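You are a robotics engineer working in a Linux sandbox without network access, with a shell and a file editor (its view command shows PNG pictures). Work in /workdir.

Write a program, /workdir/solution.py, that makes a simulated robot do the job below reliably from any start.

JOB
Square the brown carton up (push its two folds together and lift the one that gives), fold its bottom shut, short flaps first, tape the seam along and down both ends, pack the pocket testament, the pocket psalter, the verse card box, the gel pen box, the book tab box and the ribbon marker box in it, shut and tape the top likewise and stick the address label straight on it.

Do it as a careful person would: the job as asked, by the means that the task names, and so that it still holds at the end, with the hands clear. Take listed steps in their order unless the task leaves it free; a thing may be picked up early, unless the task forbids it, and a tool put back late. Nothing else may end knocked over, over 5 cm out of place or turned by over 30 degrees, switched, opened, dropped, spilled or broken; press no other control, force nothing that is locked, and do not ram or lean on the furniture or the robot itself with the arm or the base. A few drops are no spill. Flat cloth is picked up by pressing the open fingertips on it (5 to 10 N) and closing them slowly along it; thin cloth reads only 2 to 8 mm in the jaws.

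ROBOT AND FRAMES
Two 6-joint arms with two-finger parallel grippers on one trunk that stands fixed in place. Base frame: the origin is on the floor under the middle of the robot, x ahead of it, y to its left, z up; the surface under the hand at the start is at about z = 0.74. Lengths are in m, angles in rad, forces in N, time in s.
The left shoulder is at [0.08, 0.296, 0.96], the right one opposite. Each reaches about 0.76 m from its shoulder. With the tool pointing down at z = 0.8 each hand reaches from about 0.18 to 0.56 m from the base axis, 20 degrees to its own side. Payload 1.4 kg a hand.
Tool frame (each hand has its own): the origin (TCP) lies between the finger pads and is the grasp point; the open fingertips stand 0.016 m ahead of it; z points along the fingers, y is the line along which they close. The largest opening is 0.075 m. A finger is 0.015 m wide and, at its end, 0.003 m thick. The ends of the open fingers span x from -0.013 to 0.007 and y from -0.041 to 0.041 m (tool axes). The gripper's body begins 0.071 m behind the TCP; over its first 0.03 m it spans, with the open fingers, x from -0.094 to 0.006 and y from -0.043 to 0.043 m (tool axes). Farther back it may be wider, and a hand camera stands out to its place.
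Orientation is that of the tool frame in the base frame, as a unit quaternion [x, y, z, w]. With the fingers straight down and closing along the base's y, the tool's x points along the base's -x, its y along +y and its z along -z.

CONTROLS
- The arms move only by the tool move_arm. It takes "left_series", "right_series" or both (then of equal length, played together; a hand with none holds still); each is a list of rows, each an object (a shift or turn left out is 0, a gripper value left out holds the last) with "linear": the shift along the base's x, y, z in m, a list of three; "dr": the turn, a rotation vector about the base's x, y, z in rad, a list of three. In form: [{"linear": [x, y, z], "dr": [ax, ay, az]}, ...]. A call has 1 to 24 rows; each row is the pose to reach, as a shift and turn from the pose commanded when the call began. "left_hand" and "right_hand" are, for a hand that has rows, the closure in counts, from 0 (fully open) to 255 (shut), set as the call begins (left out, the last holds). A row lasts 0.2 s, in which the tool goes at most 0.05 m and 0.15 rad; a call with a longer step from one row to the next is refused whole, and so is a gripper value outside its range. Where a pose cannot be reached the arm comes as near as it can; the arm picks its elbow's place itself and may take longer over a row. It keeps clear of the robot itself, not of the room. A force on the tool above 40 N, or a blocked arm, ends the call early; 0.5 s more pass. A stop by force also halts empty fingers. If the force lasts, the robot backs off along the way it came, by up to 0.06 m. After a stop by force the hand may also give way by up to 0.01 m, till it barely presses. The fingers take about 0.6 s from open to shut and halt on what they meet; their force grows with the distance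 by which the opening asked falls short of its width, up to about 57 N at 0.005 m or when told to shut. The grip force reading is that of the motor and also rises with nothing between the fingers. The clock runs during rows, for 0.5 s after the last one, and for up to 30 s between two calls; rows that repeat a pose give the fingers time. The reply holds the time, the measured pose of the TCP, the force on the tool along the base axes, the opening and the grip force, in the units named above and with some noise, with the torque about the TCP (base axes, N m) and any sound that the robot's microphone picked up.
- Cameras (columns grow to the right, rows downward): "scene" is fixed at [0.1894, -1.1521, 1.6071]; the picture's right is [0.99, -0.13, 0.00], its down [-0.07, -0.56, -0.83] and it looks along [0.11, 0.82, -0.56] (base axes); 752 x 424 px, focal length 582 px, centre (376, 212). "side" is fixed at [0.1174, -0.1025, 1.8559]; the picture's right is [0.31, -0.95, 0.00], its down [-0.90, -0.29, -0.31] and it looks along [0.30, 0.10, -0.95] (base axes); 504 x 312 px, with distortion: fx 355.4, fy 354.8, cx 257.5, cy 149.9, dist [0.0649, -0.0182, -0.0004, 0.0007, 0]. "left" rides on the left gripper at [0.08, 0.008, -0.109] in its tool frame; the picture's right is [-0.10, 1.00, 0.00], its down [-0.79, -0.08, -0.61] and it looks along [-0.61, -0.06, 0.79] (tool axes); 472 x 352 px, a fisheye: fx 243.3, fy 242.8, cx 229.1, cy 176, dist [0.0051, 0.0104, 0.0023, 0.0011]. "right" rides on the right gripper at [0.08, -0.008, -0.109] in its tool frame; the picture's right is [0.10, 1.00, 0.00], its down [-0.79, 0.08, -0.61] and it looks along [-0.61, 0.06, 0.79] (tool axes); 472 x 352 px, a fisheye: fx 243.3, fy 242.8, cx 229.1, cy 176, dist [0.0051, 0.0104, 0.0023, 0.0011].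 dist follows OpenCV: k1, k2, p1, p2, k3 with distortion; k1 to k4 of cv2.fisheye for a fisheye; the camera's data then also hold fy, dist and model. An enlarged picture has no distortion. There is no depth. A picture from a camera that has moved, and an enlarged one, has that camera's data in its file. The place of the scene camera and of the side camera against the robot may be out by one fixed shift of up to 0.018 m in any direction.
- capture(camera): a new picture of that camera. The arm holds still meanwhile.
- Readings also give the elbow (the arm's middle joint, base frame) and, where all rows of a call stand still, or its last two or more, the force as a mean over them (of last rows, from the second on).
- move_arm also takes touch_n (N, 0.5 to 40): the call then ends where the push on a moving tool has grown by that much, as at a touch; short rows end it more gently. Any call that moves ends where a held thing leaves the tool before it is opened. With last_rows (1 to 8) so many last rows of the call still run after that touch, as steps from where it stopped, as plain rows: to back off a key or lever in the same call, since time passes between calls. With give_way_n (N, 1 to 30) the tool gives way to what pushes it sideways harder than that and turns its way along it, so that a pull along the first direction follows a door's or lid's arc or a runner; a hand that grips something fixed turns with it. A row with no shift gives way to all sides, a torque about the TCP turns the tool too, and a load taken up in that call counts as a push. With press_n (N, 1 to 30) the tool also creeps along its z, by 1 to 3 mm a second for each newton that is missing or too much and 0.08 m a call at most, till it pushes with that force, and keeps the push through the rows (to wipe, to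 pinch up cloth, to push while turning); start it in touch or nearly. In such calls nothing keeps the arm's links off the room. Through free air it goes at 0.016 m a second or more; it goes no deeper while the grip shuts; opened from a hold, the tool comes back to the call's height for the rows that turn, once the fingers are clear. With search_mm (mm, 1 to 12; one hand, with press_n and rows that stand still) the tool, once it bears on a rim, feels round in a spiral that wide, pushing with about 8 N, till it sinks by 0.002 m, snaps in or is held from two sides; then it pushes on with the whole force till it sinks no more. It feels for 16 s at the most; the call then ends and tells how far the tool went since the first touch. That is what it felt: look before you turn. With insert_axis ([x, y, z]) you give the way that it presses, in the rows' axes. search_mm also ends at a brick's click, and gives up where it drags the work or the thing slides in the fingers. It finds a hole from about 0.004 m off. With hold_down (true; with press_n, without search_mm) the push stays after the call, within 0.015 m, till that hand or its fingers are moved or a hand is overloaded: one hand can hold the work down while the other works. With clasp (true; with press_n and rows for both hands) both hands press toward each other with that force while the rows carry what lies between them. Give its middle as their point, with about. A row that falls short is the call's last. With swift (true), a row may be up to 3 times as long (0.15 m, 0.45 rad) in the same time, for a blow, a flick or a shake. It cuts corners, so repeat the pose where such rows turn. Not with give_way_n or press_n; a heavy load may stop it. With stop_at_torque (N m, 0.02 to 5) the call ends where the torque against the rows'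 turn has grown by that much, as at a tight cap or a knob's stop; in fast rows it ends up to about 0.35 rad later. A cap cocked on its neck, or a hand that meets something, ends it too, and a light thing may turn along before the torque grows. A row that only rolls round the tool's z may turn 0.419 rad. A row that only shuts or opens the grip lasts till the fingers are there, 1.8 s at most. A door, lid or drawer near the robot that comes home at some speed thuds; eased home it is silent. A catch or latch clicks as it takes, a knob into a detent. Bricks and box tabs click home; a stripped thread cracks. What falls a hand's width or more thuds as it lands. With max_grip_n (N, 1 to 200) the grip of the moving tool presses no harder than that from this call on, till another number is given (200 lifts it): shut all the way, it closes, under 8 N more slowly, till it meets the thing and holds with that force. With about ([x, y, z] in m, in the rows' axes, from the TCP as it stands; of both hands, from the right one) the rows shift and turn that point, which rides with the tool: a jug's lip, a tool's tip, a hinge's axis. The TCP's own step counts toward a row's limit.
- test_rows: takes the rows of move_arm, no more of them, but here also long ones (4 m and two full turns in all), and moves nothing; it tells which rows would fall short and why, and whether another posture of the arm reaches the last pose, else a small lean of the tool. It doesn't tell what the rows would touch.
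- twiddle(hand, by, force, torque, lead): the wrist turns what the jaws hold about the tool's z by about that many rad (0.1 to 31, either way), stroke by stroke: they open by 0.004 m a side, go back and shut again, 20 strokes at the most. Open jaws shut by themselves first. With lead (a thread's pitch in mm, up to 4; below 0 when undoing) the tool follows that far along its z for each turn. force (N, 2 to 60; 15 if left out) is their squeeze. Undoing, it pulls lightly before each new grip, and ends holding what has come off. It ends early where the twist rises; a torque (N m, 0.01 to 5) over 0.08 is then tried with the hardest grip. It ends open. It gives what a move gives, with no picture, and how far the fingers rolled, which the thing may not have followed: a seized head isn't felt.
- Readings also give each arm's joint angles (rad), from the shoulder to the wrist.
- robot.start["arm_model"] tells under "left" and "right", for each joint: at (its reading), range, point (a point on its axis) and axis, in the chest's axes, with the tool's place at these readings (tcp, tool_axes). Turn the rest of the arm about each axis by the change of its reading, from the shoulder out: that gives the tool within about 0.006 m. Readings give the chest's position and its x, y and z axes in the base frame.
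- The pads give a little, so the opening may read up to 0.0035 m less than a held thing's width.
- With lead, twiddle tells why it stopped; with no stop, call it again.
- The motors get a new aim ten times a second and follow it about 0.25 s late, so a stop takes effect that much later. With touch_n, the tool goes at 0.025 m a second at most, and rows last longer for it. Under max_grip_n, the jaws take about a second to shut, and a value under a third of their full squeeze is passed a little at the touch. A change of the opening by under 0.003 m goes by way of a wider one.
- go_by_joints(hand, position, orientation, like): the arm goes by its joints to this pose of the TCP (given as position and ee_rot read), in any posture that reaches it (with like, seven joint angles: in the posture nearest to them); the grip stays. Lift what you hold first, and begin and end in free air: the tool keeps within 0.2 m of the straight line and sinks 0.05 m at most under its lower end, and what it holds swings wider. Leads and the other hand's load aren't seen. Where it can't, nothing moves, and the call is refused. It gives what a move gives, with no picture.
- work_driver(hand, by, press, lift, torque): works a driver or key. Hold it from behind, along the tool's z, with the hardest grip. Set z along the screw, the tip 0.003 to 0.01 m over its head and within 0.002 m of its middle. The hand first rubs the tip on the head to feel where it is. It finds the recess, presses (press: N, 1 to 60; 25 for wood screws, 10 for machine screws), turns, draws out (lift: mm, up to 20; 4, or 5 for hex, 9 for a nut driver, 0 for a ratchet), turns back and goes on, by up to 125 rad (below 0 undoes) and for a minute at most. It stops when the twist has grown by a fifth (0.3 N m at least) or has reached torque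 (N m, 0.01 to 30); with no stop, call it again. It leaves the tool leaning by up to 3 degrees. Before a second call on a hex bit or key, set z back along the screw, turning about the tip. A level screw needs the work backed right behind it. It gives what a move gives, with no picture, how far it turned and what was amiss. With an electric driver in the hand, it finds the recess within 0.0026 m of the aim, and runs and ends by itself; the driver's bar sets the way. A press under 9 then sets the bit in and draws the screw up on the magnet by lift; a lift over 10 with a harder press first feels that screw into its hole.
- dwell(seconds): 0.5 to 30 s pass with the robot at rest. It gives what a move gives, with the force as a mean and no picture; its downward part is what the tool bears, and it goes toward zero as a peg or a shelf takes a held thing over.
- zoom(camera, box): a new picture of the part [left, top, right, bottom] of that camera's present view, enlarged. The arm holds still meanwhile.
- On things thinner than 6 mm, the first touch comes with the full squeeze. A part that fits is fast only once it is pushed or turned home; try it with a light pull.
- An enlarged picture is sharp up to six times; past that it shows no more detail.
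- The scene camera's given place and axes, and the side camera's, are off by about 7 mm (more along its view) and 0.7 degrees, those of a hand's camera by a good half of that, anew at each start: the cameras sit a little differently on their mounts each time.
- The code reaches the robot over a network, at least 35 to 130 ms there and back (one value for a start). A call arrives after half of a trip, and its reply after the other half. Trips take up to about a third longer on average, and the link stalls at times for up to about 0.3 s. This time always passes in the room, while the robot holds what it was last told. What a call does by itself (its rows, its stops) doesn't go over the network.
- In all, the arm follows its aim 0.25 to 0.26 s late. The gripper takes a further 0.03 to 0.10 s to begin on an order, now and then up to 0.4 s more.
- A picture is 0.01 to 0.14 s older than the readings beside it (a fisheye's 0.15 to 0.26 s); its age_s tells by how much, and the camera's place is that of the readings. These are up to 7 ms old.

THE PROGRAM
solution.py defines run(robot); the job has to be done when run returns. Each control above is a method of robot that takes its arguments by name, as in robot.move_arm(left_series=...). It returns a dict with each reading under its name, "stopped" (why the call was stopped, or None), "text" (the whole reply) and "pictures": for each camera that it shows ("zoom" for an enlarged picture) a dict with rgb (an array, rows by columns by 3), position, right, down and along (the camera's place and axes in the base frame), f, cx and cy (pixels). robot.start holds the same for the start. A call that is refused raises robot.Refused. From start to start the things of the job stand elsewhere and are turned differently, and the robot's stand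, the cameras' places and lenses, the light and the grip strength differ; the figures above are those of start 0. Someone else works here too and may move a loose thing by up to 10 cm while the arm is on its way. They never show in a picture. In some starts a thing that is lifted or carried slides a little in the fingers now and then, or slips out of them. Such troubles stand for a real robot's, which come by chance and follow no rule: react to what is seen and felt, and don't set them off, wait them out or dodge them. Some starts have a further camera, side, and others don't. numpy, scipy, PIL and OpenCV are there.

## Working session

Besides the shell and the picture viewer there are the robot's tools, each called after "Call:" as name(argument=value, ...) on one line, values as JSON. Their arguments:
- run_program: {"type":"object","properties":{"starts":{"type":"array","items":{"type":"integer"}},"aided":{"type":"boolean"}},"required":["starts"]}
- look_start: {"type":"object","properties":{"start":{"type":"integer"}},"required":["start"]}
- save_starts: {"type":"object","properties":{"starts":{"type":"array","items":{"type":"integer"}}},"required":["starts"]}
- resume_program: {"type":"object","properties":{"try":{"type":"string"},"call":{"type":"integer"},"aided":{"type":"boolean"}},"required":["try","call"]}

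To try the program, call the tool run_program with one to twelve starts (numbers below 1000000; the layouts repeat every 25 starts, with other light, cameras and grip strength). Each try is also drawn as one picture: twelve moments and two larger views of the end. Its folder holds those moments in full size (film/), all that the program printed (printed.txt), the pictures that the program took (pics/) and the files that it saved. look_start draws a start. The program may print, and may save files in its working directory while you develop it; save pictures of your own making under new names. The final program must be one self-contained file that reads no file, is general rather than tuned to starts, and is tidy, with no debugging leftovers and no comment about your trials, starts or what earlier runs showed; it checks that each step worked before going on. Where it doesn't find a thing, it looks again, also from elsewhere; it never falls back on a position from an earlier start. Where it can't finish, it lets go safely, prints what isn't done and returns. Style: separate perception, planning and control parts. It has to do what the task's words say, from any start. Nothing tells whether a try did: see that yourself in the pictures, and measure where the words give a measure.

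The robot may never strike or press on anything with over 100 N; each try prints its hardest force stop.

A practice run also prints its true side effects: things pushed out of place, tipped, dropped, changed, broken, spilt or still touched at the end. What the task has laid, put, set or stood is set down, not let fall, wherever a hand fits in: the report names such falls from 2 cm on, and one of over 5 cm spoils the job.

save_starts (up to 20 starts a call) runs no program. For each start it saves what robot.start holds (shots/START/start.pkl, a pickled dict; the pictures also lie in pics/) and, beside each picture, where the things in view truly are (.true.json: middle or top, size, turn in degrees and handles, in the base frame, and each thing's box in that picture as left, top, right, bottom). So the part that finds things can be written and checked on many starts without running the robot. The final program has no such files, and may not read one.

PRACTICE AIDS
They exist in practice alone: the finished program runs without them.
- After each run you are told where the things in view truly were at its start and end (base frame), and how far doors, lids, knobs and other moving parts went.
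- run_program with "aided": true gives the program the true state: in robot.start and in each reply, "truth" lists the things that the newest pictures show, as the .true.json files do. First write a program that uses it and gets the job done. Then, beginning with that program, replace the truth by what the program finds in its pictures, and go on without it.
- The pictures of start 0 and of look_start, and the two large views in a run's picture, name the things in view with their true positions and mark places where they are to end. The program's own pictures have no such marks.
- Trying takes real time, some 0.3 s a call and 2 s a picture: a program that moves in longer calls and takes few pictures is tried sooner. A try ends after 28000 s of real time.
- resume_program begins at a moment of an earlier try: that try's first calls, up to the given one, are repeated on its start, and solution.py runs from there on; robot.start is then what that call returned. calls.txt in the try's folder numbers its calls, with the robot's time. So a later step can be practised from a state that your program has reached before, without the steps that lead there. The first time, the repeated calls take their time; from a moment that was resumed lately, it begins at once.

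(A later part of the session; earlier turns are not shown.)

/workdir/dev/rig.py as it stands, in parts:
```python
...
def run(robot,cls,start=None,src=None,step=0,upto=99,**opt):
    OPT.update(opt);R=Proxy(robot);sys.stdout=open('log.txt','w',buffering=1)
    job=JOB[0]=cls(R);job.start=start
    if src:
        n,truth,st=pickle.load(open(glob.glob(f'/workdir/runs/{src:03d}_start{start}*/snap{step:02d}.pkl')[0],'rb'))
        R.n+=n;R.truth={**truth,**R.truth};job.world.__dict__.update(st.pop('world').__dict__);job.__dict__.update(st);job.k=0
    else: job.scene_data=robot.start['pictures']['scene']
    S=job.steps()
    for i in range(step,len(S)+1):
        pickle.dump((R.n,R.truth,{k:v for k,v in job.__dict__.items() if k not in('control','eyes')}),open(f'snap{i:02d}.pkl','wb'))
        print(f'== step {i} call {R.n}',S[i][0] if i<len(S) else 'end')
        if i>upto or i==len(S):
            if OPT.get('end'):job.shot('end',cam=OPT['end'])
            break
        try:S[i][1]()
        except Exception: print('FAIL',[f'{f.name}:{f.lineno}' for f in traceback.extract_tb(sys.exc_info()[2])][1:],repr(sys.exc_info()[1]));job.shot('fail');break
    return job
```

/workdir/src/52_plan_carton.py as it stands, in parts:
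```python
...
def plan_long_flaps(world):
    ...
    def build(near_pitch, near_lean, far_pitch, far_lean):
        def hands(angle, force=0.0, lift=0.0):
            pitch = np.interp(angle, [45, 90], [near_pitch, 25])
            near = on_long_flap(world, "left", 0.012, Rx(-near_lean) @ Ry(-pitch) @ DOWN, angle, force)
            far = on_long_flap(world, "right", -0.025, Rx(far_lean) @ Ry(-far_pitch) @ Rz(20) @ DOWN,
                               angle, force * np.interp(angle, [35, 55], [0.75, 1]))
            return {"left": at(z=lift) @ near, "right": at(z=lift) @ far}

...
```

```bash
cd /workdir; sed -i 's/pitch = np.interp(angle, \[45, 90\], \[near_pitch, 25\])/pitch = np.interp(angle, [45, 72, 90], [near_pitch, 18, 42])/; s/@ Ry(-far_pitch) @ Rz(20) @ DOWN/@ Ry(-far_pitch) @ DOWN/' src/52_plan_carton.py; tools/sol "rig.Aided,10,57,16,22,tips=1,shots=('long_flaps.press','tack.off','strip.off','label.lay'),end='side'"; tools/dry
```

```text
 plan short_flaps 1.28 0.0s pin_x=0.028 pin_lean=25
 plan long_flaps 1.13 0.0s near_pitch=3 near_lean=46 far_pitch=32 far_lean=52
 plan take_gun 1.22 0.0s pitch=20 rear=62 slide=0
 plan tack 0.04 4.1s hold_y=0.0703 hold_lean=39.9 start_y=-0.0507 run_tilt=25 end_tilt=57 cut:r.free[0]=0.04
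 plan strip 0.04 6.2s hold_y=0.0691 hold_yaw=-49 hold_lean=72 start_tilt=12.1 run_tilt=43.5 end_tilt=56.3 cut:r.free[0]=0.04
 plan put_gun 1.21 0.0s pitch=20 rear=62 slide=0
 plan peel 2.89 0.0s pitch=30 yaw=0
 plan label 0.88 3.9s y=-0.03 lean=39.9 forward=-2.57 lay:r.work[2]=0.88
```

Call:
resume_program(try="057_start10", call=267, aided=true)

```text
start 10: the program ran to its end; ended at 967 s after 112 calls; force stops 0; side effects: none; picture: runs/061_start10/film.png
truly, at the start (base frame, m): brown carton middle [0.387, -0.009, 0.742], turned -100.0 degrees; pocket testament middle [0.304, 0.186, 0.752], turned -78.0 degrees; brown carton inside top [0.343, -0.001, 0.818], turned -100.0 degrees; pocket psalter middle [0.255, 0.299, 0.749], turned 80.0 degrees; verse card box middle [0.423, 0.167, 0.752], turned -91.0 degrees; gel pen box middle [0.547, 0.259, 0.751], turned -179.0 degrees; book tab box middle [0.431, 0.303, 0.75], turned -149.0 degrees; ribbon marker box middle [0.648, 0.311, 0.75], turned -68.0 degrees; address label middle [0.446, -0.493, 0.815], turned -92.0 degrees; brown carton back bottom flap middle [0.274, -0.142, 0.751], turned to 0.0 degrees (shut 90.0, open 0.0); brown carton front bottom flap middle [0.3, 0.006, 0.742], turned to 0.0 degrees (shut 90.0, open 0.0); brown carton left bottom flap middle [0.309, 0.04, 0.748], turned to 0.0 degrees (shut 90.0, open 0.0); brown carton right bottom flap middle [0.272, -0.177, 0.744], turned to -0.0 degrees (shut 90.0, open 0.0); brown carton back wall middle [0.362, -0.157, 0.751], turned to 178.0 degrees (shut 90.0, open 0.0); brown carton left wall middle [0.393, 0.026, 0.748], turned to 2.0 degrees (shut 90.0, open 0.0); brown carton right wall middle [0.356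, -0.192, 0.744], turned to 2.0 degrees (shut 90.0, open 0.0)
truly, at the end (base frame, m): brown carton middle [0.504, -0.035, 0.792], turned -90.0 degrees; address label middle [0.386, -0.04, 0.845], turned 0.0 degrees; brown carton left top flap middle [0.426, 0.041, 0.839], turned to 90.3 degrees (shut 90.0, open 0.0); brown carton back top flap middle [0.389, -0.03, 0.843], turned to 90.3 degrees (shut 90.0, open 0.0); brown carton right top flap middle [0.428, -0.106, 0.839], turned to 90.0 degrees (shut 90.0, open 0.0); brown carton back wall middle [0.35, -0.03, 0.792], turned to 88.4 degrees (shut 90.0, open 0.0); brown carton left wall middle [0.428, 0.079, 0.792], turned to 91.6 degrees (shut 90.0, open 0.0); brown carton right wall middle [0.426, -0.144, 0.792], turned to 91.6 degrees (shut 90.0, open 0.0); brown carton front top flap middle [0.466, -0.035, 0.843], turned to 90.0 degrees (shut 90.0, open 0.0); red tape gun middle [0.441, -0.357, 0.769], turned 1.0 degrees
truly, parts that move: brown carton back bottom flap turns from 90 (shut) to 0 (open) degrees: 0 at the start, 0 to 90.1 on the way, 90.1 at the end; brown carton front bottom flap turns from 90 (shut) to 0 (open) degrees: 0 at the start, 0 to 90.1 on the way, 90 at the end; brown carton left bottom flap turns from 90 (shut) to 0 (open) degrees: 0 at the start, 0 to 89.9 on the way, 89.7 at the end; brown carton right bottom flap turns from 90 (shut) to 0 (open) degrees: -0 at the start, -0 to 89.9 on the way, 89.7 at the end; brown carton back wall turns from 90 (shut) to 0 (open) degrees: 178 at the start, 88.2 to 178 on the way, 88.4 at the end; brown carton left wall turns from 90 (shut) to 0 (open) degrees: 2 at the start, 2 to 91.8 on the way, 91.6 at the end; brown carton right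 wall turns from 90 (shut) to 0 (open) degrees: 2 at the start, 2 to 91.8 on the way, 91.6 at the end; brown carton right top flap turns from 90 (shut) to 0 (open) degrees: -1.5 at the start, -1.5 to 109.1 on the way, 90 at the end
```

```bash
cd /workdir; W=150 tools/log 'long_fl|tack\.|strip\.|carton \[|grip|label\.' | cut -c1-150; tools/v 3 560
```

```text
 plan long_flaps 1.13 0.0s near_pitch=3 near_lean=46 far_pitch=32 far_lean=52 
 #284 718s long_flaps.lower r:e[1 0 3] F[-1 -1 6] TIP[-15 9 -3][123 -25 58] | carton[0.502,-0.031,0.792] y-90.0 t90 ft=-3
 #286 724s long_flaps.fold r:e[11 12 25] F[-5 -5 14] TIP[-15 9 -3][17 -26 -2] | carton[0.502,-0.032,0.792] y-90.0 t90
 #287 729s long_flaps.press r:e[19 18 37] F[-2 -4 17] TIP[-15 9 -3][16 -27 -4] | carton[0.502,-0.031,0.792] y-90.0 t90
 #289 733s long_flaps.free l:e[0 -1 -2] F[0 1 -4] r:e[1 0 -3] F[0 2 -3] TIP[-57 11 109][56 -25 107] | carton[0.502,-0.031,0.792] y-90.0 t90 bt=53 ft=5
 carton [0.425 -0.031] 0.0 off [2. -3.] 0 carton[0.502,-0.031,0.792] y-90.0 t90 bt=53 ft=52 gun[0.439,-0.359,0.769] y0.0 t0
 grip [142.249 0.006 -0.011 0.001] [-0.1 1.4 -0.1 -0.1 2.5 0.6 -1.1 1.4]
 #308 780s tack.hold l:e[9 -15 17] F[-1 2 23] ROLL[171 -374 -41] t1 d[-1 -2 1] | carton[0.502,-0.031,0.792] y-90.0 t90
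 #311 791s tack.lay r:e[0 -6 -9] F[-2 1 -3] ROLL[4 -138 -1] t54 d[-3 -1 0] RR | carton[0.502,-0.031,0.792] y-90.0 t90
 #312 793s tack.round r:e[2 -7 -10] F[0 0 0] ROLL[2 -141 -19] t57 d[-1 -2 0] | carton[0.502,-0.031,0.792] y-90.0 t90
 #313 796s tack.meet r:e[17 -24 -18] F[1 -8 -2] ROLL[-10 -113 -11] t59 d[0 -6 -3] R | carton[0.502,-0.031,0.792] y-90.0 t90
 #314 798s tack.down r:e[19 -24 -17] F[-2 -9 0] ROLL[-7 -113 -47] t59 d[1 -7 -3] R | carton[0.502,-0.031,0.792] y-90.0 t90
 #315 800s tack.cut r:e[4 -23 -16] F[0 -6 -8] ROLL[3 -119 -52] t33 d[-1 -5 -2] SRS | carton[0.502,-0.031,0.792] y-90.0 t90
 #316 802s tack.off r:e[-1 -6 -10] F[-3 3 -8] ROLL[3 -154 29] t44 d[-1 -2 -2] | carton[0.502,-0.031,0.792] y-90.0 t90
 #318 804s tack.hover l:e[0 0 -1] F[2 0 -2] ROLL[3 -154 29] t44 d[-1 -2 -2] | carton[0.502,-0.031,0.792] y-90.0 t90
 carton [0.425 -0.031] 0.0 off [0. 0.] 0 carton[0.502,-0.031,0.792] y-90.0 t90
 grip [142.453 0.005 -0.01 0.001] [0.5 0.5 -0.1 -0.2 1.8 0.5 -1. 0.7]
 #327 828s strip.hold l:e[48 -40 73] F[-10 6 27] ROLL[-35 -627 354] t-29 d[-2 0 0] | carton[0.503,-0.032,0.792] y-90.0 t90
 #329 837s strip.near r:e[-8 -8 -12] F[-3 -6 -6] ROLL[-2 146 -45] t10 d[-5 -1 0] | carton[0.503,-0.032,0.792] y-90.0 t90
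 #330 840s strip.set r:e[0 36 0] F[3 12 -1] ROLL[5 119 -48] t9 d[-7 7 2] R | carton[0.503,-0.032,0.792] y-90.0 t90
 #331 842s strip.up r:e[0 34 2] F[-4 -2 -9] ROLL[6 118 -11] t9 d[-7 7 2] R | carton[0.503,-0.032,0.792] y-90.0 t90
 #332 845s strip.crest r:e[1 14 1] F[2 6 0] ROLL[-31 125 -8] t10 d[-7 3 2] | carton[0.503,-0.033,0.792] y-90.0 t90
 #335 861s strip.lay r:e[3 -6 -9] F[-2 2 -3] ROLL[7 -138 0] t54 d[-1 -1 0] RRRRRR | carton[0.503,-0.033,0.792] y-90.0 t90
 #336 863s strip.round r:e[3 -6 -9] F[0 -1 -1] ROLL[2 -140 -17] t57 d[0 -3 0] | carton[0.503,-0.033,0.792] y-90.0 t90
 #337 865s strip.meet r:e[17 -25 -17] F[2 -12 -4] ROLL[-9 -114 -9] t59 d[2 -7 -2] R | carton[0.503,-0.033,0.792] y-90.0 t90
 #338 867s strip.down r:e[18 -25 -16] F[-2 -8 -1] ROLL[-9 -113 -45] t59 d[2 -7 -3] R | carton[0.503,-0.033,0.792] y-90.0 t90
 #339 870s strip.cut r:e[5 -22 -16] F[1 -4 -8] ROLL[4 -119 -53] t33 d[1 -6 -1] SRS | carton[0.504,-0.032,0.792] y-90.0 t90
 #340 872s strip.off r:e[-1 -6 -9] F[-5 4 -8] ROLL[1 -153 30] t44 d[0 -2 -1] | carton[0.504,-0.032,0.792] y-90.0 t90
 #342 874s strip.hover l:e[-2 -2 -3] F[1 2 -6] ROLL[2 -153 31] t44 d[-1 -2 -1] | carton[0.504,-0.032,0.792] y-90.0 t90
 carton [0.427 -0.032] 0.0 off [2. -1.] 0 carton[0.504,-0.032,0.792] y-90.0 t90
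 grip [142.474 0.004 -0.009 0. ] [0. 0.1 -0.1 -0.1 1.5 0.4 -0.9 0.1]
 #368 938s label.lay r:e[1 2 2] F[-2 2 2] TIP[-39 128 60][-38 -32 7] | carton[0.503,-0.033,0.792] y-90.0 t90 gun[0.441,-0.357,0.769] y1.0 t0
 #370 942s label.press l:e[0 -4 11] F[-2 4 17] TIP[-46 42 3][-39 -33 6] | carton[0.503,-0.033,0.792] y-90.0 t90 gun[0.441,-0.357,0.769] y1.0 t0
 #371 943s label.open r:e[-1 2 2] F[0 0 -2] TIP[-45 41 3][-40 -32 18] | carton[0.504,-0.035,0.792] y-90.0 t90 gun[0.441,-0.357,0.769] y1.0 t0
 #372 948s label.out r:e[1 2 1] F[-4 4 1] TIP[-45 41 3][-38 -182 61] | carton[0.504,-0.035,0.792] y-90.0 t90 gun[0.441,-0.357,0.769] y1.0 t0
 #374 957s label.dab l:e[-1 0 -3] F[-1 0 -2] TIP[-40 -39 12][-37 -182 61] | carton[0.504,-0.035,0.792] y-90.0 t90 gun[0.441,-0.357,0.769] y1.0 t0
 #375 958s label.free l:e[0 0 -1] F[2 -2 -2] TIP[-39 -3 59][-37 -182 61] | carton[0.504,-0.035,0.792] y-90.0 t90 gun[0.441,-0.357,0.769] y1.0 t0
```

View /workdir/view/a.png

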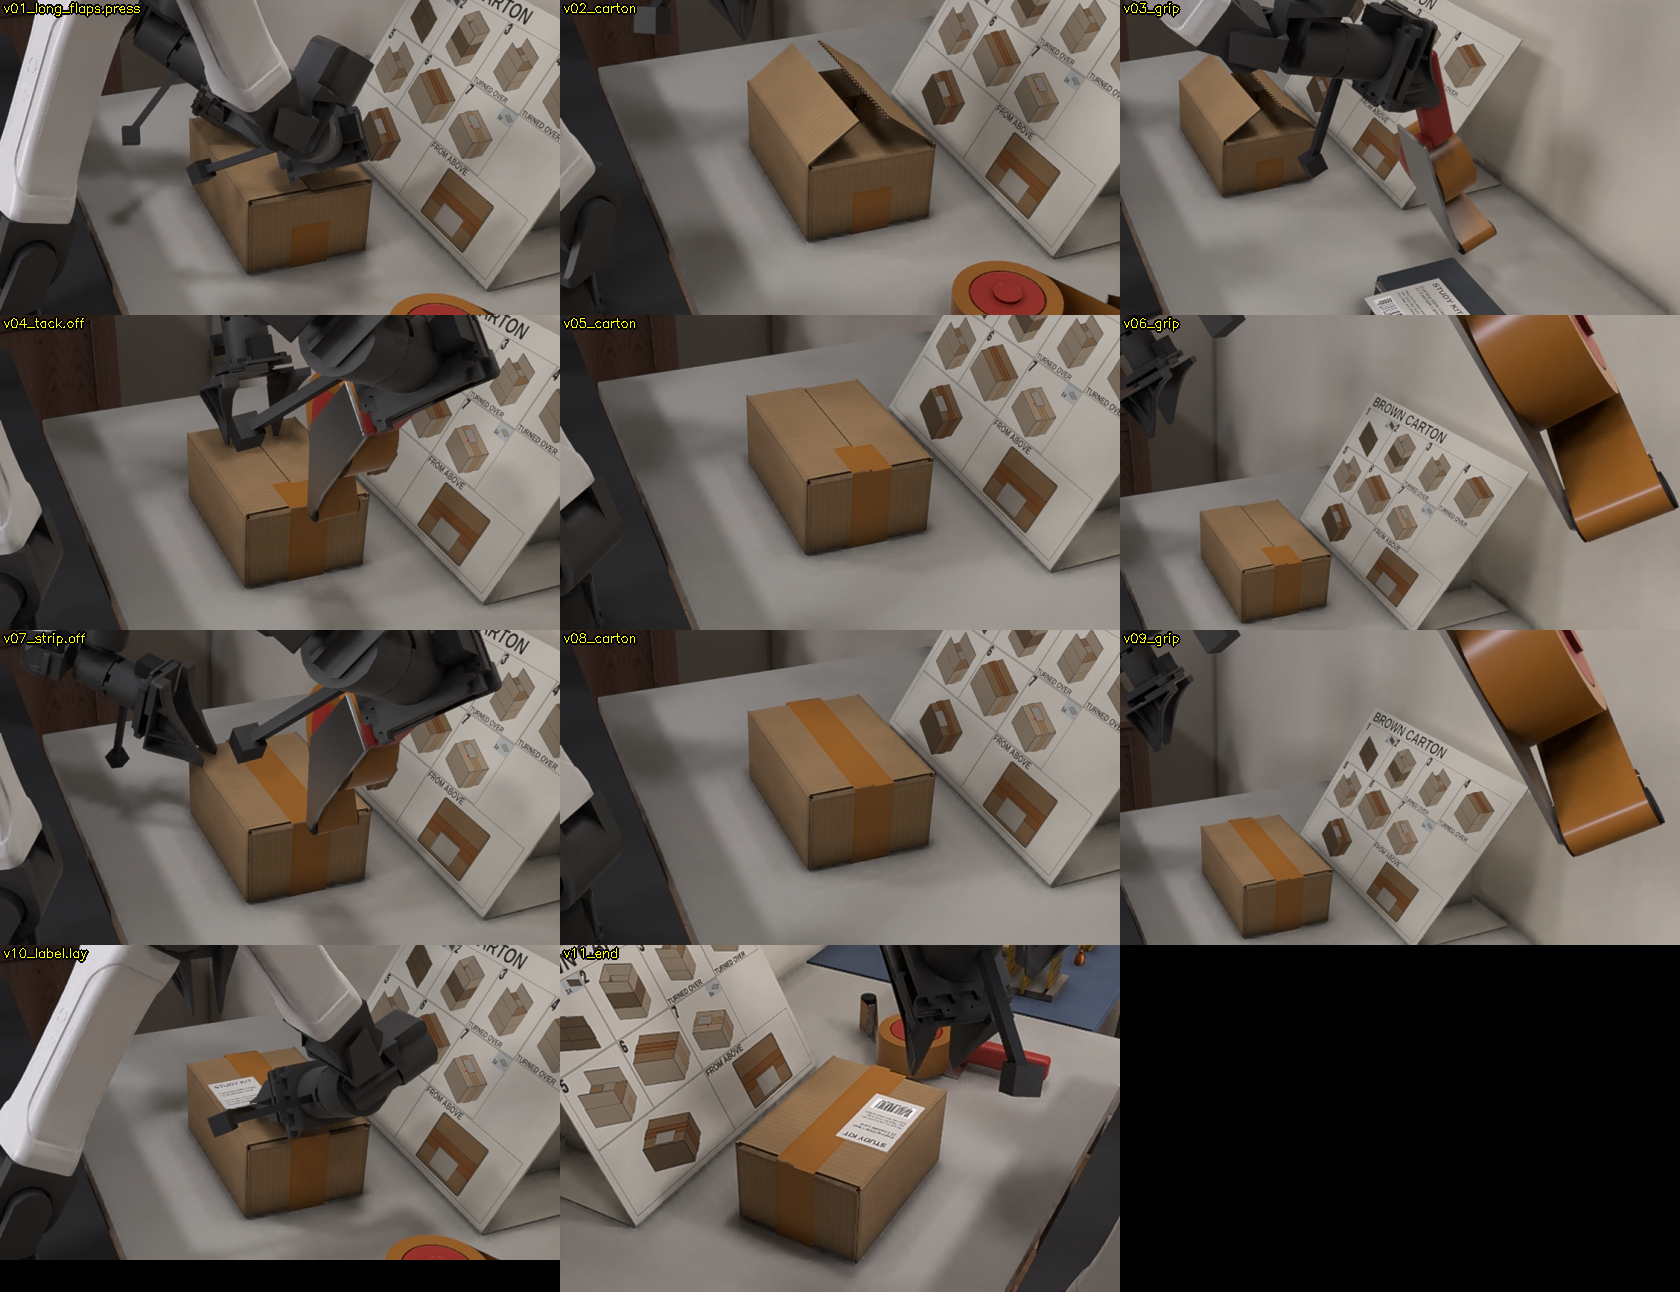

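```bash
cd /workdir; git init -q . 2>/dev/null; printf 'runs\nshots\nview\nstart0\n__pycache__\n' > .gitignore; git add -A >/dev/null 2>&1; git -c user.name=a -c user.email=a@b commit -qm "aided job works" ; cat dev/vis.py dev/t1.py dev/t3.py dev/lay.py; sed -i "s/^            if OPT.get('end'):job.shot('end',cam=OPT\['end'\])/            if OPT.get('end'):job.shot('end',cam=OPT['end'])/" dev/rig.py; tools/sol "rig.Aided,4,None,0,22,tips=1,end='scene'"
```

```text
import numpy as np,cv2
from kin import *
from scipy.optimize import least_squares
class View:
    def __init__(s,p,T=None):
        s.rgb=p['rgb'];s.img=p['rgb'].astype(np.float32);s.f=np.array([p['f'],p.get('fy',p['f'])]);s.c=np.array([p['cx'],p['cy']])-0.5
        s.model=p.get('model');s.k=p.get('dist')
        U,_,V=np.linalg.svd(np.c_[p['right'],p['down'],p['along']])
        s.T0=pose(p['position'],U@V);s.T=s.T0 if T is None else T
    def proj(s,X,T=None):
        T=s.T if T is None else T
        c=(np.atleast_2d(X)-T[:3,3])@T[:3,:3]
        if s.model=='fisheye':
            r=np.hypot(c[:,0],c[:,1])+1e-12;th=np.arctan2(r,c[:,2]);k=s.k;t2=th*th
            return s.c+s.f*c[:,:2]*(th*(1+t2*(k[0]+t2*(k[1]+t2*(k[2]+t2*k[3]))))/r)[:,None]
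        n=c[:,:2]/np.maximum(c[:,2:],1e-3)
        if s.model=='radial':
            r2=(n*n).sum(1,keepdims=True);n=n*(1+s.k[0]*r2+s.k[1]*r2*r2)
        return s.c+s.f*n
    def rays(s,u):
        n=(np.atleast_2d(u)-s.c)/s.f
        if s.model=='fisheye':
            d=np.linalg.norm(n,axis=1)+1e-12;th=d.copy();k=s.k
            for _ in range(6): t2=th*th;th=d/(1+t2*(k[0]+t2*(k[1]+t2*(k[2]+t2*k[3]))))
            v=np.c_[n*(np.sin(th)/d)[:,None],np.cos(th)]
        else: v=np.c_[n,np.ones(len(n))];v/=np.linalg.norm(v,axis=1,keepdims=True)
        return v@s.T[:3,:3].T
    def on_plane(s,u,z):
        r=s.rays(u);return s.T[:3,3]+r*((z-s.T[2,3])/r[:,2])[:,None]
    def sample(s,u):
        u=u.astype(np.float32);return cv2.remap(s.img,u[...,0],u[...,1],cv2.INTER_LINEAR)
TH=0.003;L=0.22;W=0.15;FL=0.075
def panels(sq,fl=None):
    """boxes (pose, half sizes) in the carton frame: x bottom->top, y right->left, z front->back, origin mid of front wall's inner face"""
    fl=fl or {};out={}
    c,s=np.cos(sq),np.sin(sq)
    A=np.array([0,L/2,0]);B=-A;d=np.array([0,-W*c,W*s])
    for n,p,q in(('f',B,A),('l',A,A+d),('b',A+d,B+d),('r',B+d,B)):
        y=unit(q-p);Tw=pose((p+q)/2,np.c_[[1,0,0],y,np.cross([1,0,0],y)])   # z inward
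        hw=np.linalg.norm(q-p)/2;hh=0.0505 if n in'fb' else 0.047
        out[n]=(Tw@pose([0,0,-TH/2]),np.array([hh,hw,TH/2]))
        for e,sg in(('b',-1),('t',1)):
            out[n+e]=(Tw@pose([sg*hh,0,-TH/2],ry(-sg*fl.get(n+e,0)))@pose([sg*FL/2,0,0]),np.array([FL/2,hw-0.003,TH/2]))
    return out
def hits(boxes,o,X):
    """entry and exit parameter of rays o->X for each box"""
    t0=[];
    for T,h in boxes:
        a=(o-T[:3,3])@T[:3,:3];d=(X-o)@T[:3,:3];d=np.where(np.abs(d)<1e-12,1e-12,d)
        t1=(-h-a)/d;t2=(h-a)/d;lo=np.minimum(t1,t2).max(1);hi=np.maximum(t1,t2).min(1)
        t0.append(np.where((lo<hi)&(hi>0),lo,np.inf))
    return np.array(t0)
def outline(boxes,o,step=0.006,gap=0.004):
    P=[];N=[];I=[];D=[]
    for i,(T,h) in enumerate(boxes):
        a=(o-T[:3,3])@T[:3,:3]
        for k in range(3):
            if h[k]<0.005:continue
            u,v=(k+1)%3,(k+2)%3
            for su in(-1,1):
                for sv in(-1,1):
                    if (su*a[u]>h[u])==(sv*a[v]>h[v]):continue
                    n=max(2,int(2*h[k]/step));p=np.zeros((n,3));p[:,u]=su*h[u];p[:,v]=sv*h[v];p[:,k]=(np.arange(n)+.5)/n*2*h[k]-h[k]
                    e=np.eye(3)[k];m=unit(np.cross(e,p[0]-a));m*=np.sign(m[u]*su+m[v]*sv)
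                    P.append(p);N.append(np.tile(T[:3,:3]@m,(n,1)));D.append(np.tile(T[:3,k],(n,1)));I+=[i]*n
    P=np.vstack(P);N=np.vstack(N);D=np.vstack(D);I=np.array(I)
    X=place(boxes,I,P)
    ok=np.isinf(hits(boxes,o,X+N*0.0003)).all(0)&np.isinf(hits(boxes,o,X+N*gap)).all(0)&np.isinf(hits(boxes,o,X+N*gap/2)).all(0)
    return I[ok],P[ok],X[ok],N[ok],D[ok]
def place(boxes,I,P):
    Ts=np.array([b[0] for b in boxes])[I];return np.einsum('nij,nj->ni',Ts[:,:3,:3],P)+Ts[:,:3,3]
def chroma(c):
    l=np.log(c+6.0);return np.stack([l[...,0]-l[...,1],l[...,1]-l[...,2]],-1)
def find_edges(v,X,N,D,like,reach):
    u=v.proj(X);t=v.proj(X+D*1e-3)-u;n=np.c_[t[:,1],-t[:,0]];n/=np.linalg.norm(n,axis=1,keepdims=True)+1e-12
    n*=np.sign(((v.proj(X+N*1e-3)-u)*n).sum(1))[:,None]
    s=np.arange(-reach-4,reach+4.1,0.5);U=u[:,None]+s[None,:,None]*n[:,None];c=v.sample(U);p=like(c)
    cs=np.cumsum(p,1);k=6
    sc=((cs[:,k:-k]-cs[:,:-2*k])-(cs[:,2*k:]-cs[:,k:-k]))/k;sc=sc[:,2:-2]
    j=(sc-0.15*np.abs(s[k+2:-k-2])/reach).argmax(1);r=np.arange(len(u));q=sc[r,j];j=j+k+2
    w=c[r[:,None],j[:,None]+np.arange(-7,8)];f=w[...,0]-w[...,2]
    g=np.maximum(f[:,:-1]-f[:,1:],0)**2;off=s[j]+(g*(np.arange(-7,7)+.5)*.5).sum(1)/(g.sum(1)+1e-6)
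    e=u+n*off[:,None];h,wd=v.img.shape[:2]
    ok=(q>0.5)&(w[:,-1].mean(1)>0.35*w[:,0].mean(1))&(e[:,0]>5)&(e[:,1]>5)&(e[:,0]<wd-6)&(e[:,1]<h-6)
    return ok,e,n
import pickle,sys
from vis import *
np.set_printoptions(precision=1,suppress=True,linewidth=200)
D,Tr=pickle.load(open(f'../runs/{sys.argv[1]}/data.pkl','rb'))
c=Tr['brown carton'];C=pose([*c['centre'][:2],0.743],rz(np.radians(c['yaw']+90)))
boxes=[(C@T,h) for T,h in panels(np.radians(2.3)).values()]
KEEP=True
PP=panels(np.radians(2.3));top=[(C@T@pose([0,0,-TH/2]),h*[1,1,0.01]) for n,(T,h) in PP.items() if n[0] in 'lb'];low=[(C@T,h) for n,(T,h) in PP.items() if n[0] in 'fr']
ims=[];out=[]
for h in('left','right'):
  S=np.array([d['pic']['rgb'].mean(2) for d in D if d['hand']==h]);grip=cv2.dilate((np.percentile(S,80,axis=0)<70).astype(np.uint8),np.ones((9,9)))>0
  for d in D:
    if d['hand']!=h:continue
    v=View(d['pic'])
    G=app(C,np.array([[x,y,0.008] for x in np.linspace(-.08,.08,9) for y in np.linspace(-.2,.06,12)]))
    cc=v.sample(v.proj(G)[None])[0];cc=cc[cc.mean(1)>60];ref=np.median(chroma(cc),0)
    like=lambda c:np.exp(-0.5*(((chroma(c)-ref)/[0.09,0.14])**2).sum(-1)**2)
    x=np.zeros(6);f=lambda x:pose(v.T0[:3,3]+x[3:],rot(x[:3])@v.T0[:3,:3])
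    for reach in(35,25,12,6,4,3):
        I,P,X,N,Dd=outline(top,v.T[:3,3]);
        bot=np.isfinite(hits(low,v.T[:3,3],X+N*0.0005)).any(0)|np.isfinite(hits(low,v.T[:3,3],X+N*0.003)).any(0);X,N,Dd=X[~bot|KEEP],N[~bot|KEEP],Dd[~bot|KEEP]
        ok,e,n=find_edges(v,X,N,Dd,like,reach)
        ei=np.clip(e.round().astype(int),0,[471,351]);ok&=~grip[ei[:,1],ei[:,0]]
        r=least_squares(lambda x:np.r_[((v.proj(X[ok],f(x))-e[ok])*n[ok]).sum(1),x[3:]/0.02*reach/3],x,loss='cauchy',f_scale=reach/6);x=r.x;v.T=f(x)
    sd=np.sqrt(np.diag(np.linalg.inv(r.jac.T@r.jac)))
    Tt=v.T@inv(v.T0)@d['T']
    print(h[0],ok.sum(),round(np.median(np.abs(r.fun)),2),'q',np.degrees(d['q']).round(),'rot(tool)',np.degrees(x[:3]@d['T'][:3,:3]),'tcp',(Tt[:3,3]-d['T'][:3,3])*1000,'sd',round(sd[3:].max()*1000,1))
    out.append(dict(d,X=X[ok],e=e[ok],n=n[ok],Tc=v.T))
    im=v.rgb[:,:,::-1].copy()
    for p in v.proj(X[ok]):cv2.circle(im,tuple(p.round().astype(int)),0,(0,255,0),-1)
    ims.append(im)
pickle.dump((out,C),open(f'/tmp/{sys.argv[1]}.pkl','wb'))
ims=ims[::10];cv2.imwrite('../view/a.png',np.vstack([np.hstack(ims[i:i+3]) for i in range(0,6,3)]))
import pickle,sys
from vis import *
np.set_printoptions(precision=2,suppress=True,linewidth=200)
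rng=np.random.default_rng(0)
for run in sys.argv[1:]:
  D,C=pickle.load(open(f'/tmp/{run}.pkl','rb'));out={}
  for h in('left','right'):
    A=[d for d in D if d['hand']==h]
    for d in A:
        d['v']=View(d['pic']);d['q']=ik(h,d['T'])[0];d['s']=sag(h,d['q']);d['mount']=inv(fk(h,d['q']))@d['v'].T0
    M=np.array([np.r_[d['mount'][:3,3],rotvec(d['mount'][:3,:3])] for d in A]);print(M.mean(0).round(4).tolist(),M.std(0)*1000)
    def fit(E):
        def res(x):
            c=Calib(h,x);return np.concatenate([((d['v'].proj(d['X'][::3],c.at(d['q'],d['s'])@d['mount']@c.mount)-d['e'][::3])*d['n'][::3]).sum(1)/2 for d in E]+[x/PRIOR])
        r=least_squares(res,np.zeros(18),loss='soft_l1',x_scale=0.01,max_nfev=25);return Calib(h,r.x),np.median(np.abs(r.fun))*2
    c,m=fit(A);print(run,h,m,c.x/PRIOR);out[h]=c.x
    for n in(6,8,12):
        e=[]
        for k in range(4):
            c2,_=fit([A[i] for i in rng.choice(30,n,replace=False)])
            e.append(np.sqrt(np.mean([np.sum((c.true(d['T'])[:3,3]-c2.true(d['T'])[:3,3])**2) for d in A]))*1000)
        print(n,np.array(e))
  pickle.dump(out,open(f'cal{run.split("start")[1]}.pkl','wb'))
import json,glob,numpy as np
def truth(s):
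    o={}
    for f in glob.glob(f'/workdir/shots/{s}/pics/*.true.json'):
        for t in json.load(open(f))['things']:o[t['name']]=t
    return o
ITEMS=['pocket testament','pocket psalter','verse card box','gel pen box','book tab box','ribbon marker box']bash: git: command not found
```

Call:
run_program(starts=[4], aided=true)

```text
start 4: the program ran to its end; ended at 265 s after 102 calls; force stops 0; side effects: kit gun is still touched; picture: runs/062_start4/film.png
truly, at the start (base frame, m): brown carton middle [0.387, 0.07, 0.742], turned -90.0 degrees; pocket testament middle [0.297, 0.255, 0.752], turned -87.0 degrees; brown carton inside top [0.342, 0.07, 0.818], turned -90.0 degrees; pocket psalter middle [0.25, 0.361, 0.749], turned -111.0 degrees; verse card box middle [0.409, 0.355, 0.752], turned -36.0 degrees; gel pen box middle [0.519, 0.295, 0.751], turned 179.0 degrees; book tab box middle [0.69, 0.284, 0.75], turned 89.0 degrees; ribbon marker box middle [0.592, 0.285, 0.75], turned -178.0 degrees; address label middle [0.335, -0.425, 0.815], turned -90.0 degrees; brown carton back bottom flap middle [0.298, -0.08, 0.751], turned to 0.0 degrees (shut 90.0, open 0.0); brown carton right bottom flap middle [0.302, -0.115, 0.744], turned to -0.0 degrees (shut 90.0, open 0.0); brown carton front bottom flap middle [0.298, 0.07, 0.742], turned to 0.0 degrees (shut 90.0, open 0.0); brown carton back wall middle [0.387, -0.08, 0.751], turned to 178.0 degrees (shut 90.0, open 0.0); brown carton left bottom flap middle [0.302, 0.105, 0.748], turned to 0.0 degrees (shut 90.0, open 0.0); brown carton right wall middle [0.387, -0.115, 0.744], turned to 2.0 degrees (shut 90.0, open 0.0); brown carton left wall middle [0.387, 0.105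, 0.748], turned to 2.0 degrees (shut 90.0, open 0.0)
truly, at the end (base frame, m): brown carton middle [0.308, -0.03, 0.866], turned -106.0 degrees; pocket testament middle [0.297, 0.255, 0.752], turned -87.0 degrees; brown carton inside top [0.381, -0.051, 0.911], turned -106.0 degrees; pocket psalter middle [0.25, 0.361, 0.749], turned -111.0 degrees; verse card box middle [0.409, 0.355, 0.752], turned -36.0 degrees; gel pen box middle [0.519, 0.295, 0.751], turned 179.0 degrees; book tab box middle [0.69, 0.284, 0.75], turned 89.0 degrees; ribbon marker box middle [0.592, 0.285, 0.75], turned -178.0 degrees; address label middle [0.335, -0.425, 0.815], turned -90.0 degrees; red tape gun middle [0.369, -0.55, 1.273], turned -43.0 degrees; brown carton front bottom flap middle [0.344, -0.04, 0.917], turned to 90.3 degrees (shut 90.0, open 0.0); brown carton left bottom flap middle [0.404, 0.023, 0.913], turned to 90.5 degrees (shut 90.0, open 0.0); brown carton left wall middle [0.413, 0.06, 0.866], turned to 92.2 degrees (shut 90.0, open 0.0); brown carton back bottom flap middle [0.42, -0.056, 0.917], turned to 90.3 degrees (shut 90.0, open 0.0); brown carton right bottom flap middle [0.361, -0.119, 0.913], turned to 90.3 degrees (shut 90.0, open 0.0); brown carton front top flap middle [0.308, -0.03, 0.778], turned to 0.0 degrees (shut 90.0, open 0.0)
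truly, parts that move: brown carton back bottom flap turns from 90 (shut) to 0 (open) degrees: 0 at the start, 0 to 90.4 on the way, 90.3 at the end; brown carton right bottom flap turns from 90 (shut) to 0 (open) degrees: -0 at the start, -0 to 151.4 on the way, 90.3 at the end; brown carton front bottom flap turns from 90 (shut) to 0 (open) degrees: 0 at the start, 0 to 90.4 on the way, 90.3 at the end; brown carton back wall turns from 90 (shut) to 0 (open) degrees: 178 at the start, 45 to 178 on the way, 87.8 at the end; brown carton left bottom flap turns from 90 (shut) to 0 (open) degrees: 0 at the start, 0 to 152.6 on the way, 90.5 at the end; brown carton right wall turns from 90 (shut) to 0 (open) degrees: 2 at the start, 2 to 135 on the way, 92.2 at the end; brown carton left wall turns from 90 (shut) to 0 (open) degrees: 2 at the start, 2 to 105.3 on the way, 92.2 at the end; brown carton left top flap turns from 90 (shut) to 0 (open) degrees: 0 at the start, 0 to 2.7 on the way, 1.1 at the end
```

```bash
cd /workdir; rm -f .gitignore; mkdir -p bak; cat > tools/bak <<'E'
#!/bin/bash
# bak name: archive src, dev and tools
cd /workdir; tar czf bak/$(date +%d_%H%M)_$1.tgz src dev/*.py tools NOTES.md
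E
chmod +x tools/bak; tools/bak aided; W=190 tools/log 'plan|long_fl|carton \[|FAIL|tack.hold'; tools/v 4 420
```

```text
 plan crack 0.79 4.6s left_pitch=0 right_pitch=18.5 lower:r.free[0]=0.79
 carton [0.386 0.075] 0.0 off [-1. 5.] 0 carton[0.386,0.075,0.742] y-90.0 t0 lw=23
 plan raise 1.59 0.0s slide=0.07 left_pitch=0 right_pitch=10 
 carton [0.387 0.005] 0.0 off [1. 0.] 0 carton[0.387,0.005,0.742] y-90.0 t0
 plan tumble 0.98 1.6s x=0.38 y=-0.0451 yaw=2.16 height=0.0417 left_dip=29.8 right_dip=26 left_cone=35.5 right_cone=32.7 cone_gain=2.05 
 carton [0.381 -0.048] 0.0 off [1. -3.] -2 carton[0.304,-0.048,0.866] y-90.0 t90
 plan short_flaps 1.32 0.0s pin_x=0.028 pin_lean=25 
 plan long_flaps 1.12 0.0s near_pitch=3 near_lean=46 far_pitch=32 far_lean=52 
 #62 166s long_flaps.lower l:e[0 0 2] F[0 0 2] r:e[0 -1 2] F[2 0 2] TIP[-124 12 60][121 -26 57] | carton[0.303,-0.051,0.866] y-89.0 t90
 #64 173s long_flaps.fold l:e[15 -24 38] F[-2 4 14] r:e[17 8 25] F[0 -4 12] TIP[-13 10 0][25 -29 -2] | carton[0.318,-0.031,0.866] y-106.0 t90
 #65 178s long_flaps.press l:e[27 -36 54] F[-1 -1 15] r:e[25 15 37] F[-2 -4 15] TIP[-12 11 -2][25 -30 -4] | carton[0.319,-0.031,0.866] y-106.0 t90
 #66 182s long_flaps.free l:e[-1 0 -2] F[1 0 -3] r:e[1 -1 -1] F[-2 -1 -4] TIP[-58 12 110][56 -26 109] | carton[0.308,-0.03,0.866] y-106.0 t90 bb=53 fb=52
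 carton [0.382 -0.051] -16.0 off [1. -3.] -16 carton[0.308,-0.03,0.866] y-106.0 t90 bb=53 fb=52
 plan take_gun 1.02 0.1s pitch=17.6 rear=62.2 slide=-0.00529 
 plan tack 0.99 0.2s hold_y=0.07 hold_lean=36 start_y=-0.03 run_tilt=45 end_tilt=57 
 #85 225s tack.hold l:e[1 -14 18] F[1 2 22] ROLL[261 -211 -122] t7 d[-1 -1 0] | carton[0.308,-0.03,0.866] y-106.0 t90
 carton [0.382 -0.051] -16.0 off [0. 0.] 0 carton[0.308,-0.03,0.866] y-106.0 t90
 plan strip -2.05 5.6s hold_y=0.0673 hold_yaw=-38.4 hold_lean=72 start_tilt=13 run_tilt=45.2 end_tilt=57.1 crest:r.joint[1]=-2.05[59 41 -76 94 49 67]
FAIL ['tape:1365','begin:1279'] Setback('there is no room for the hands')
```

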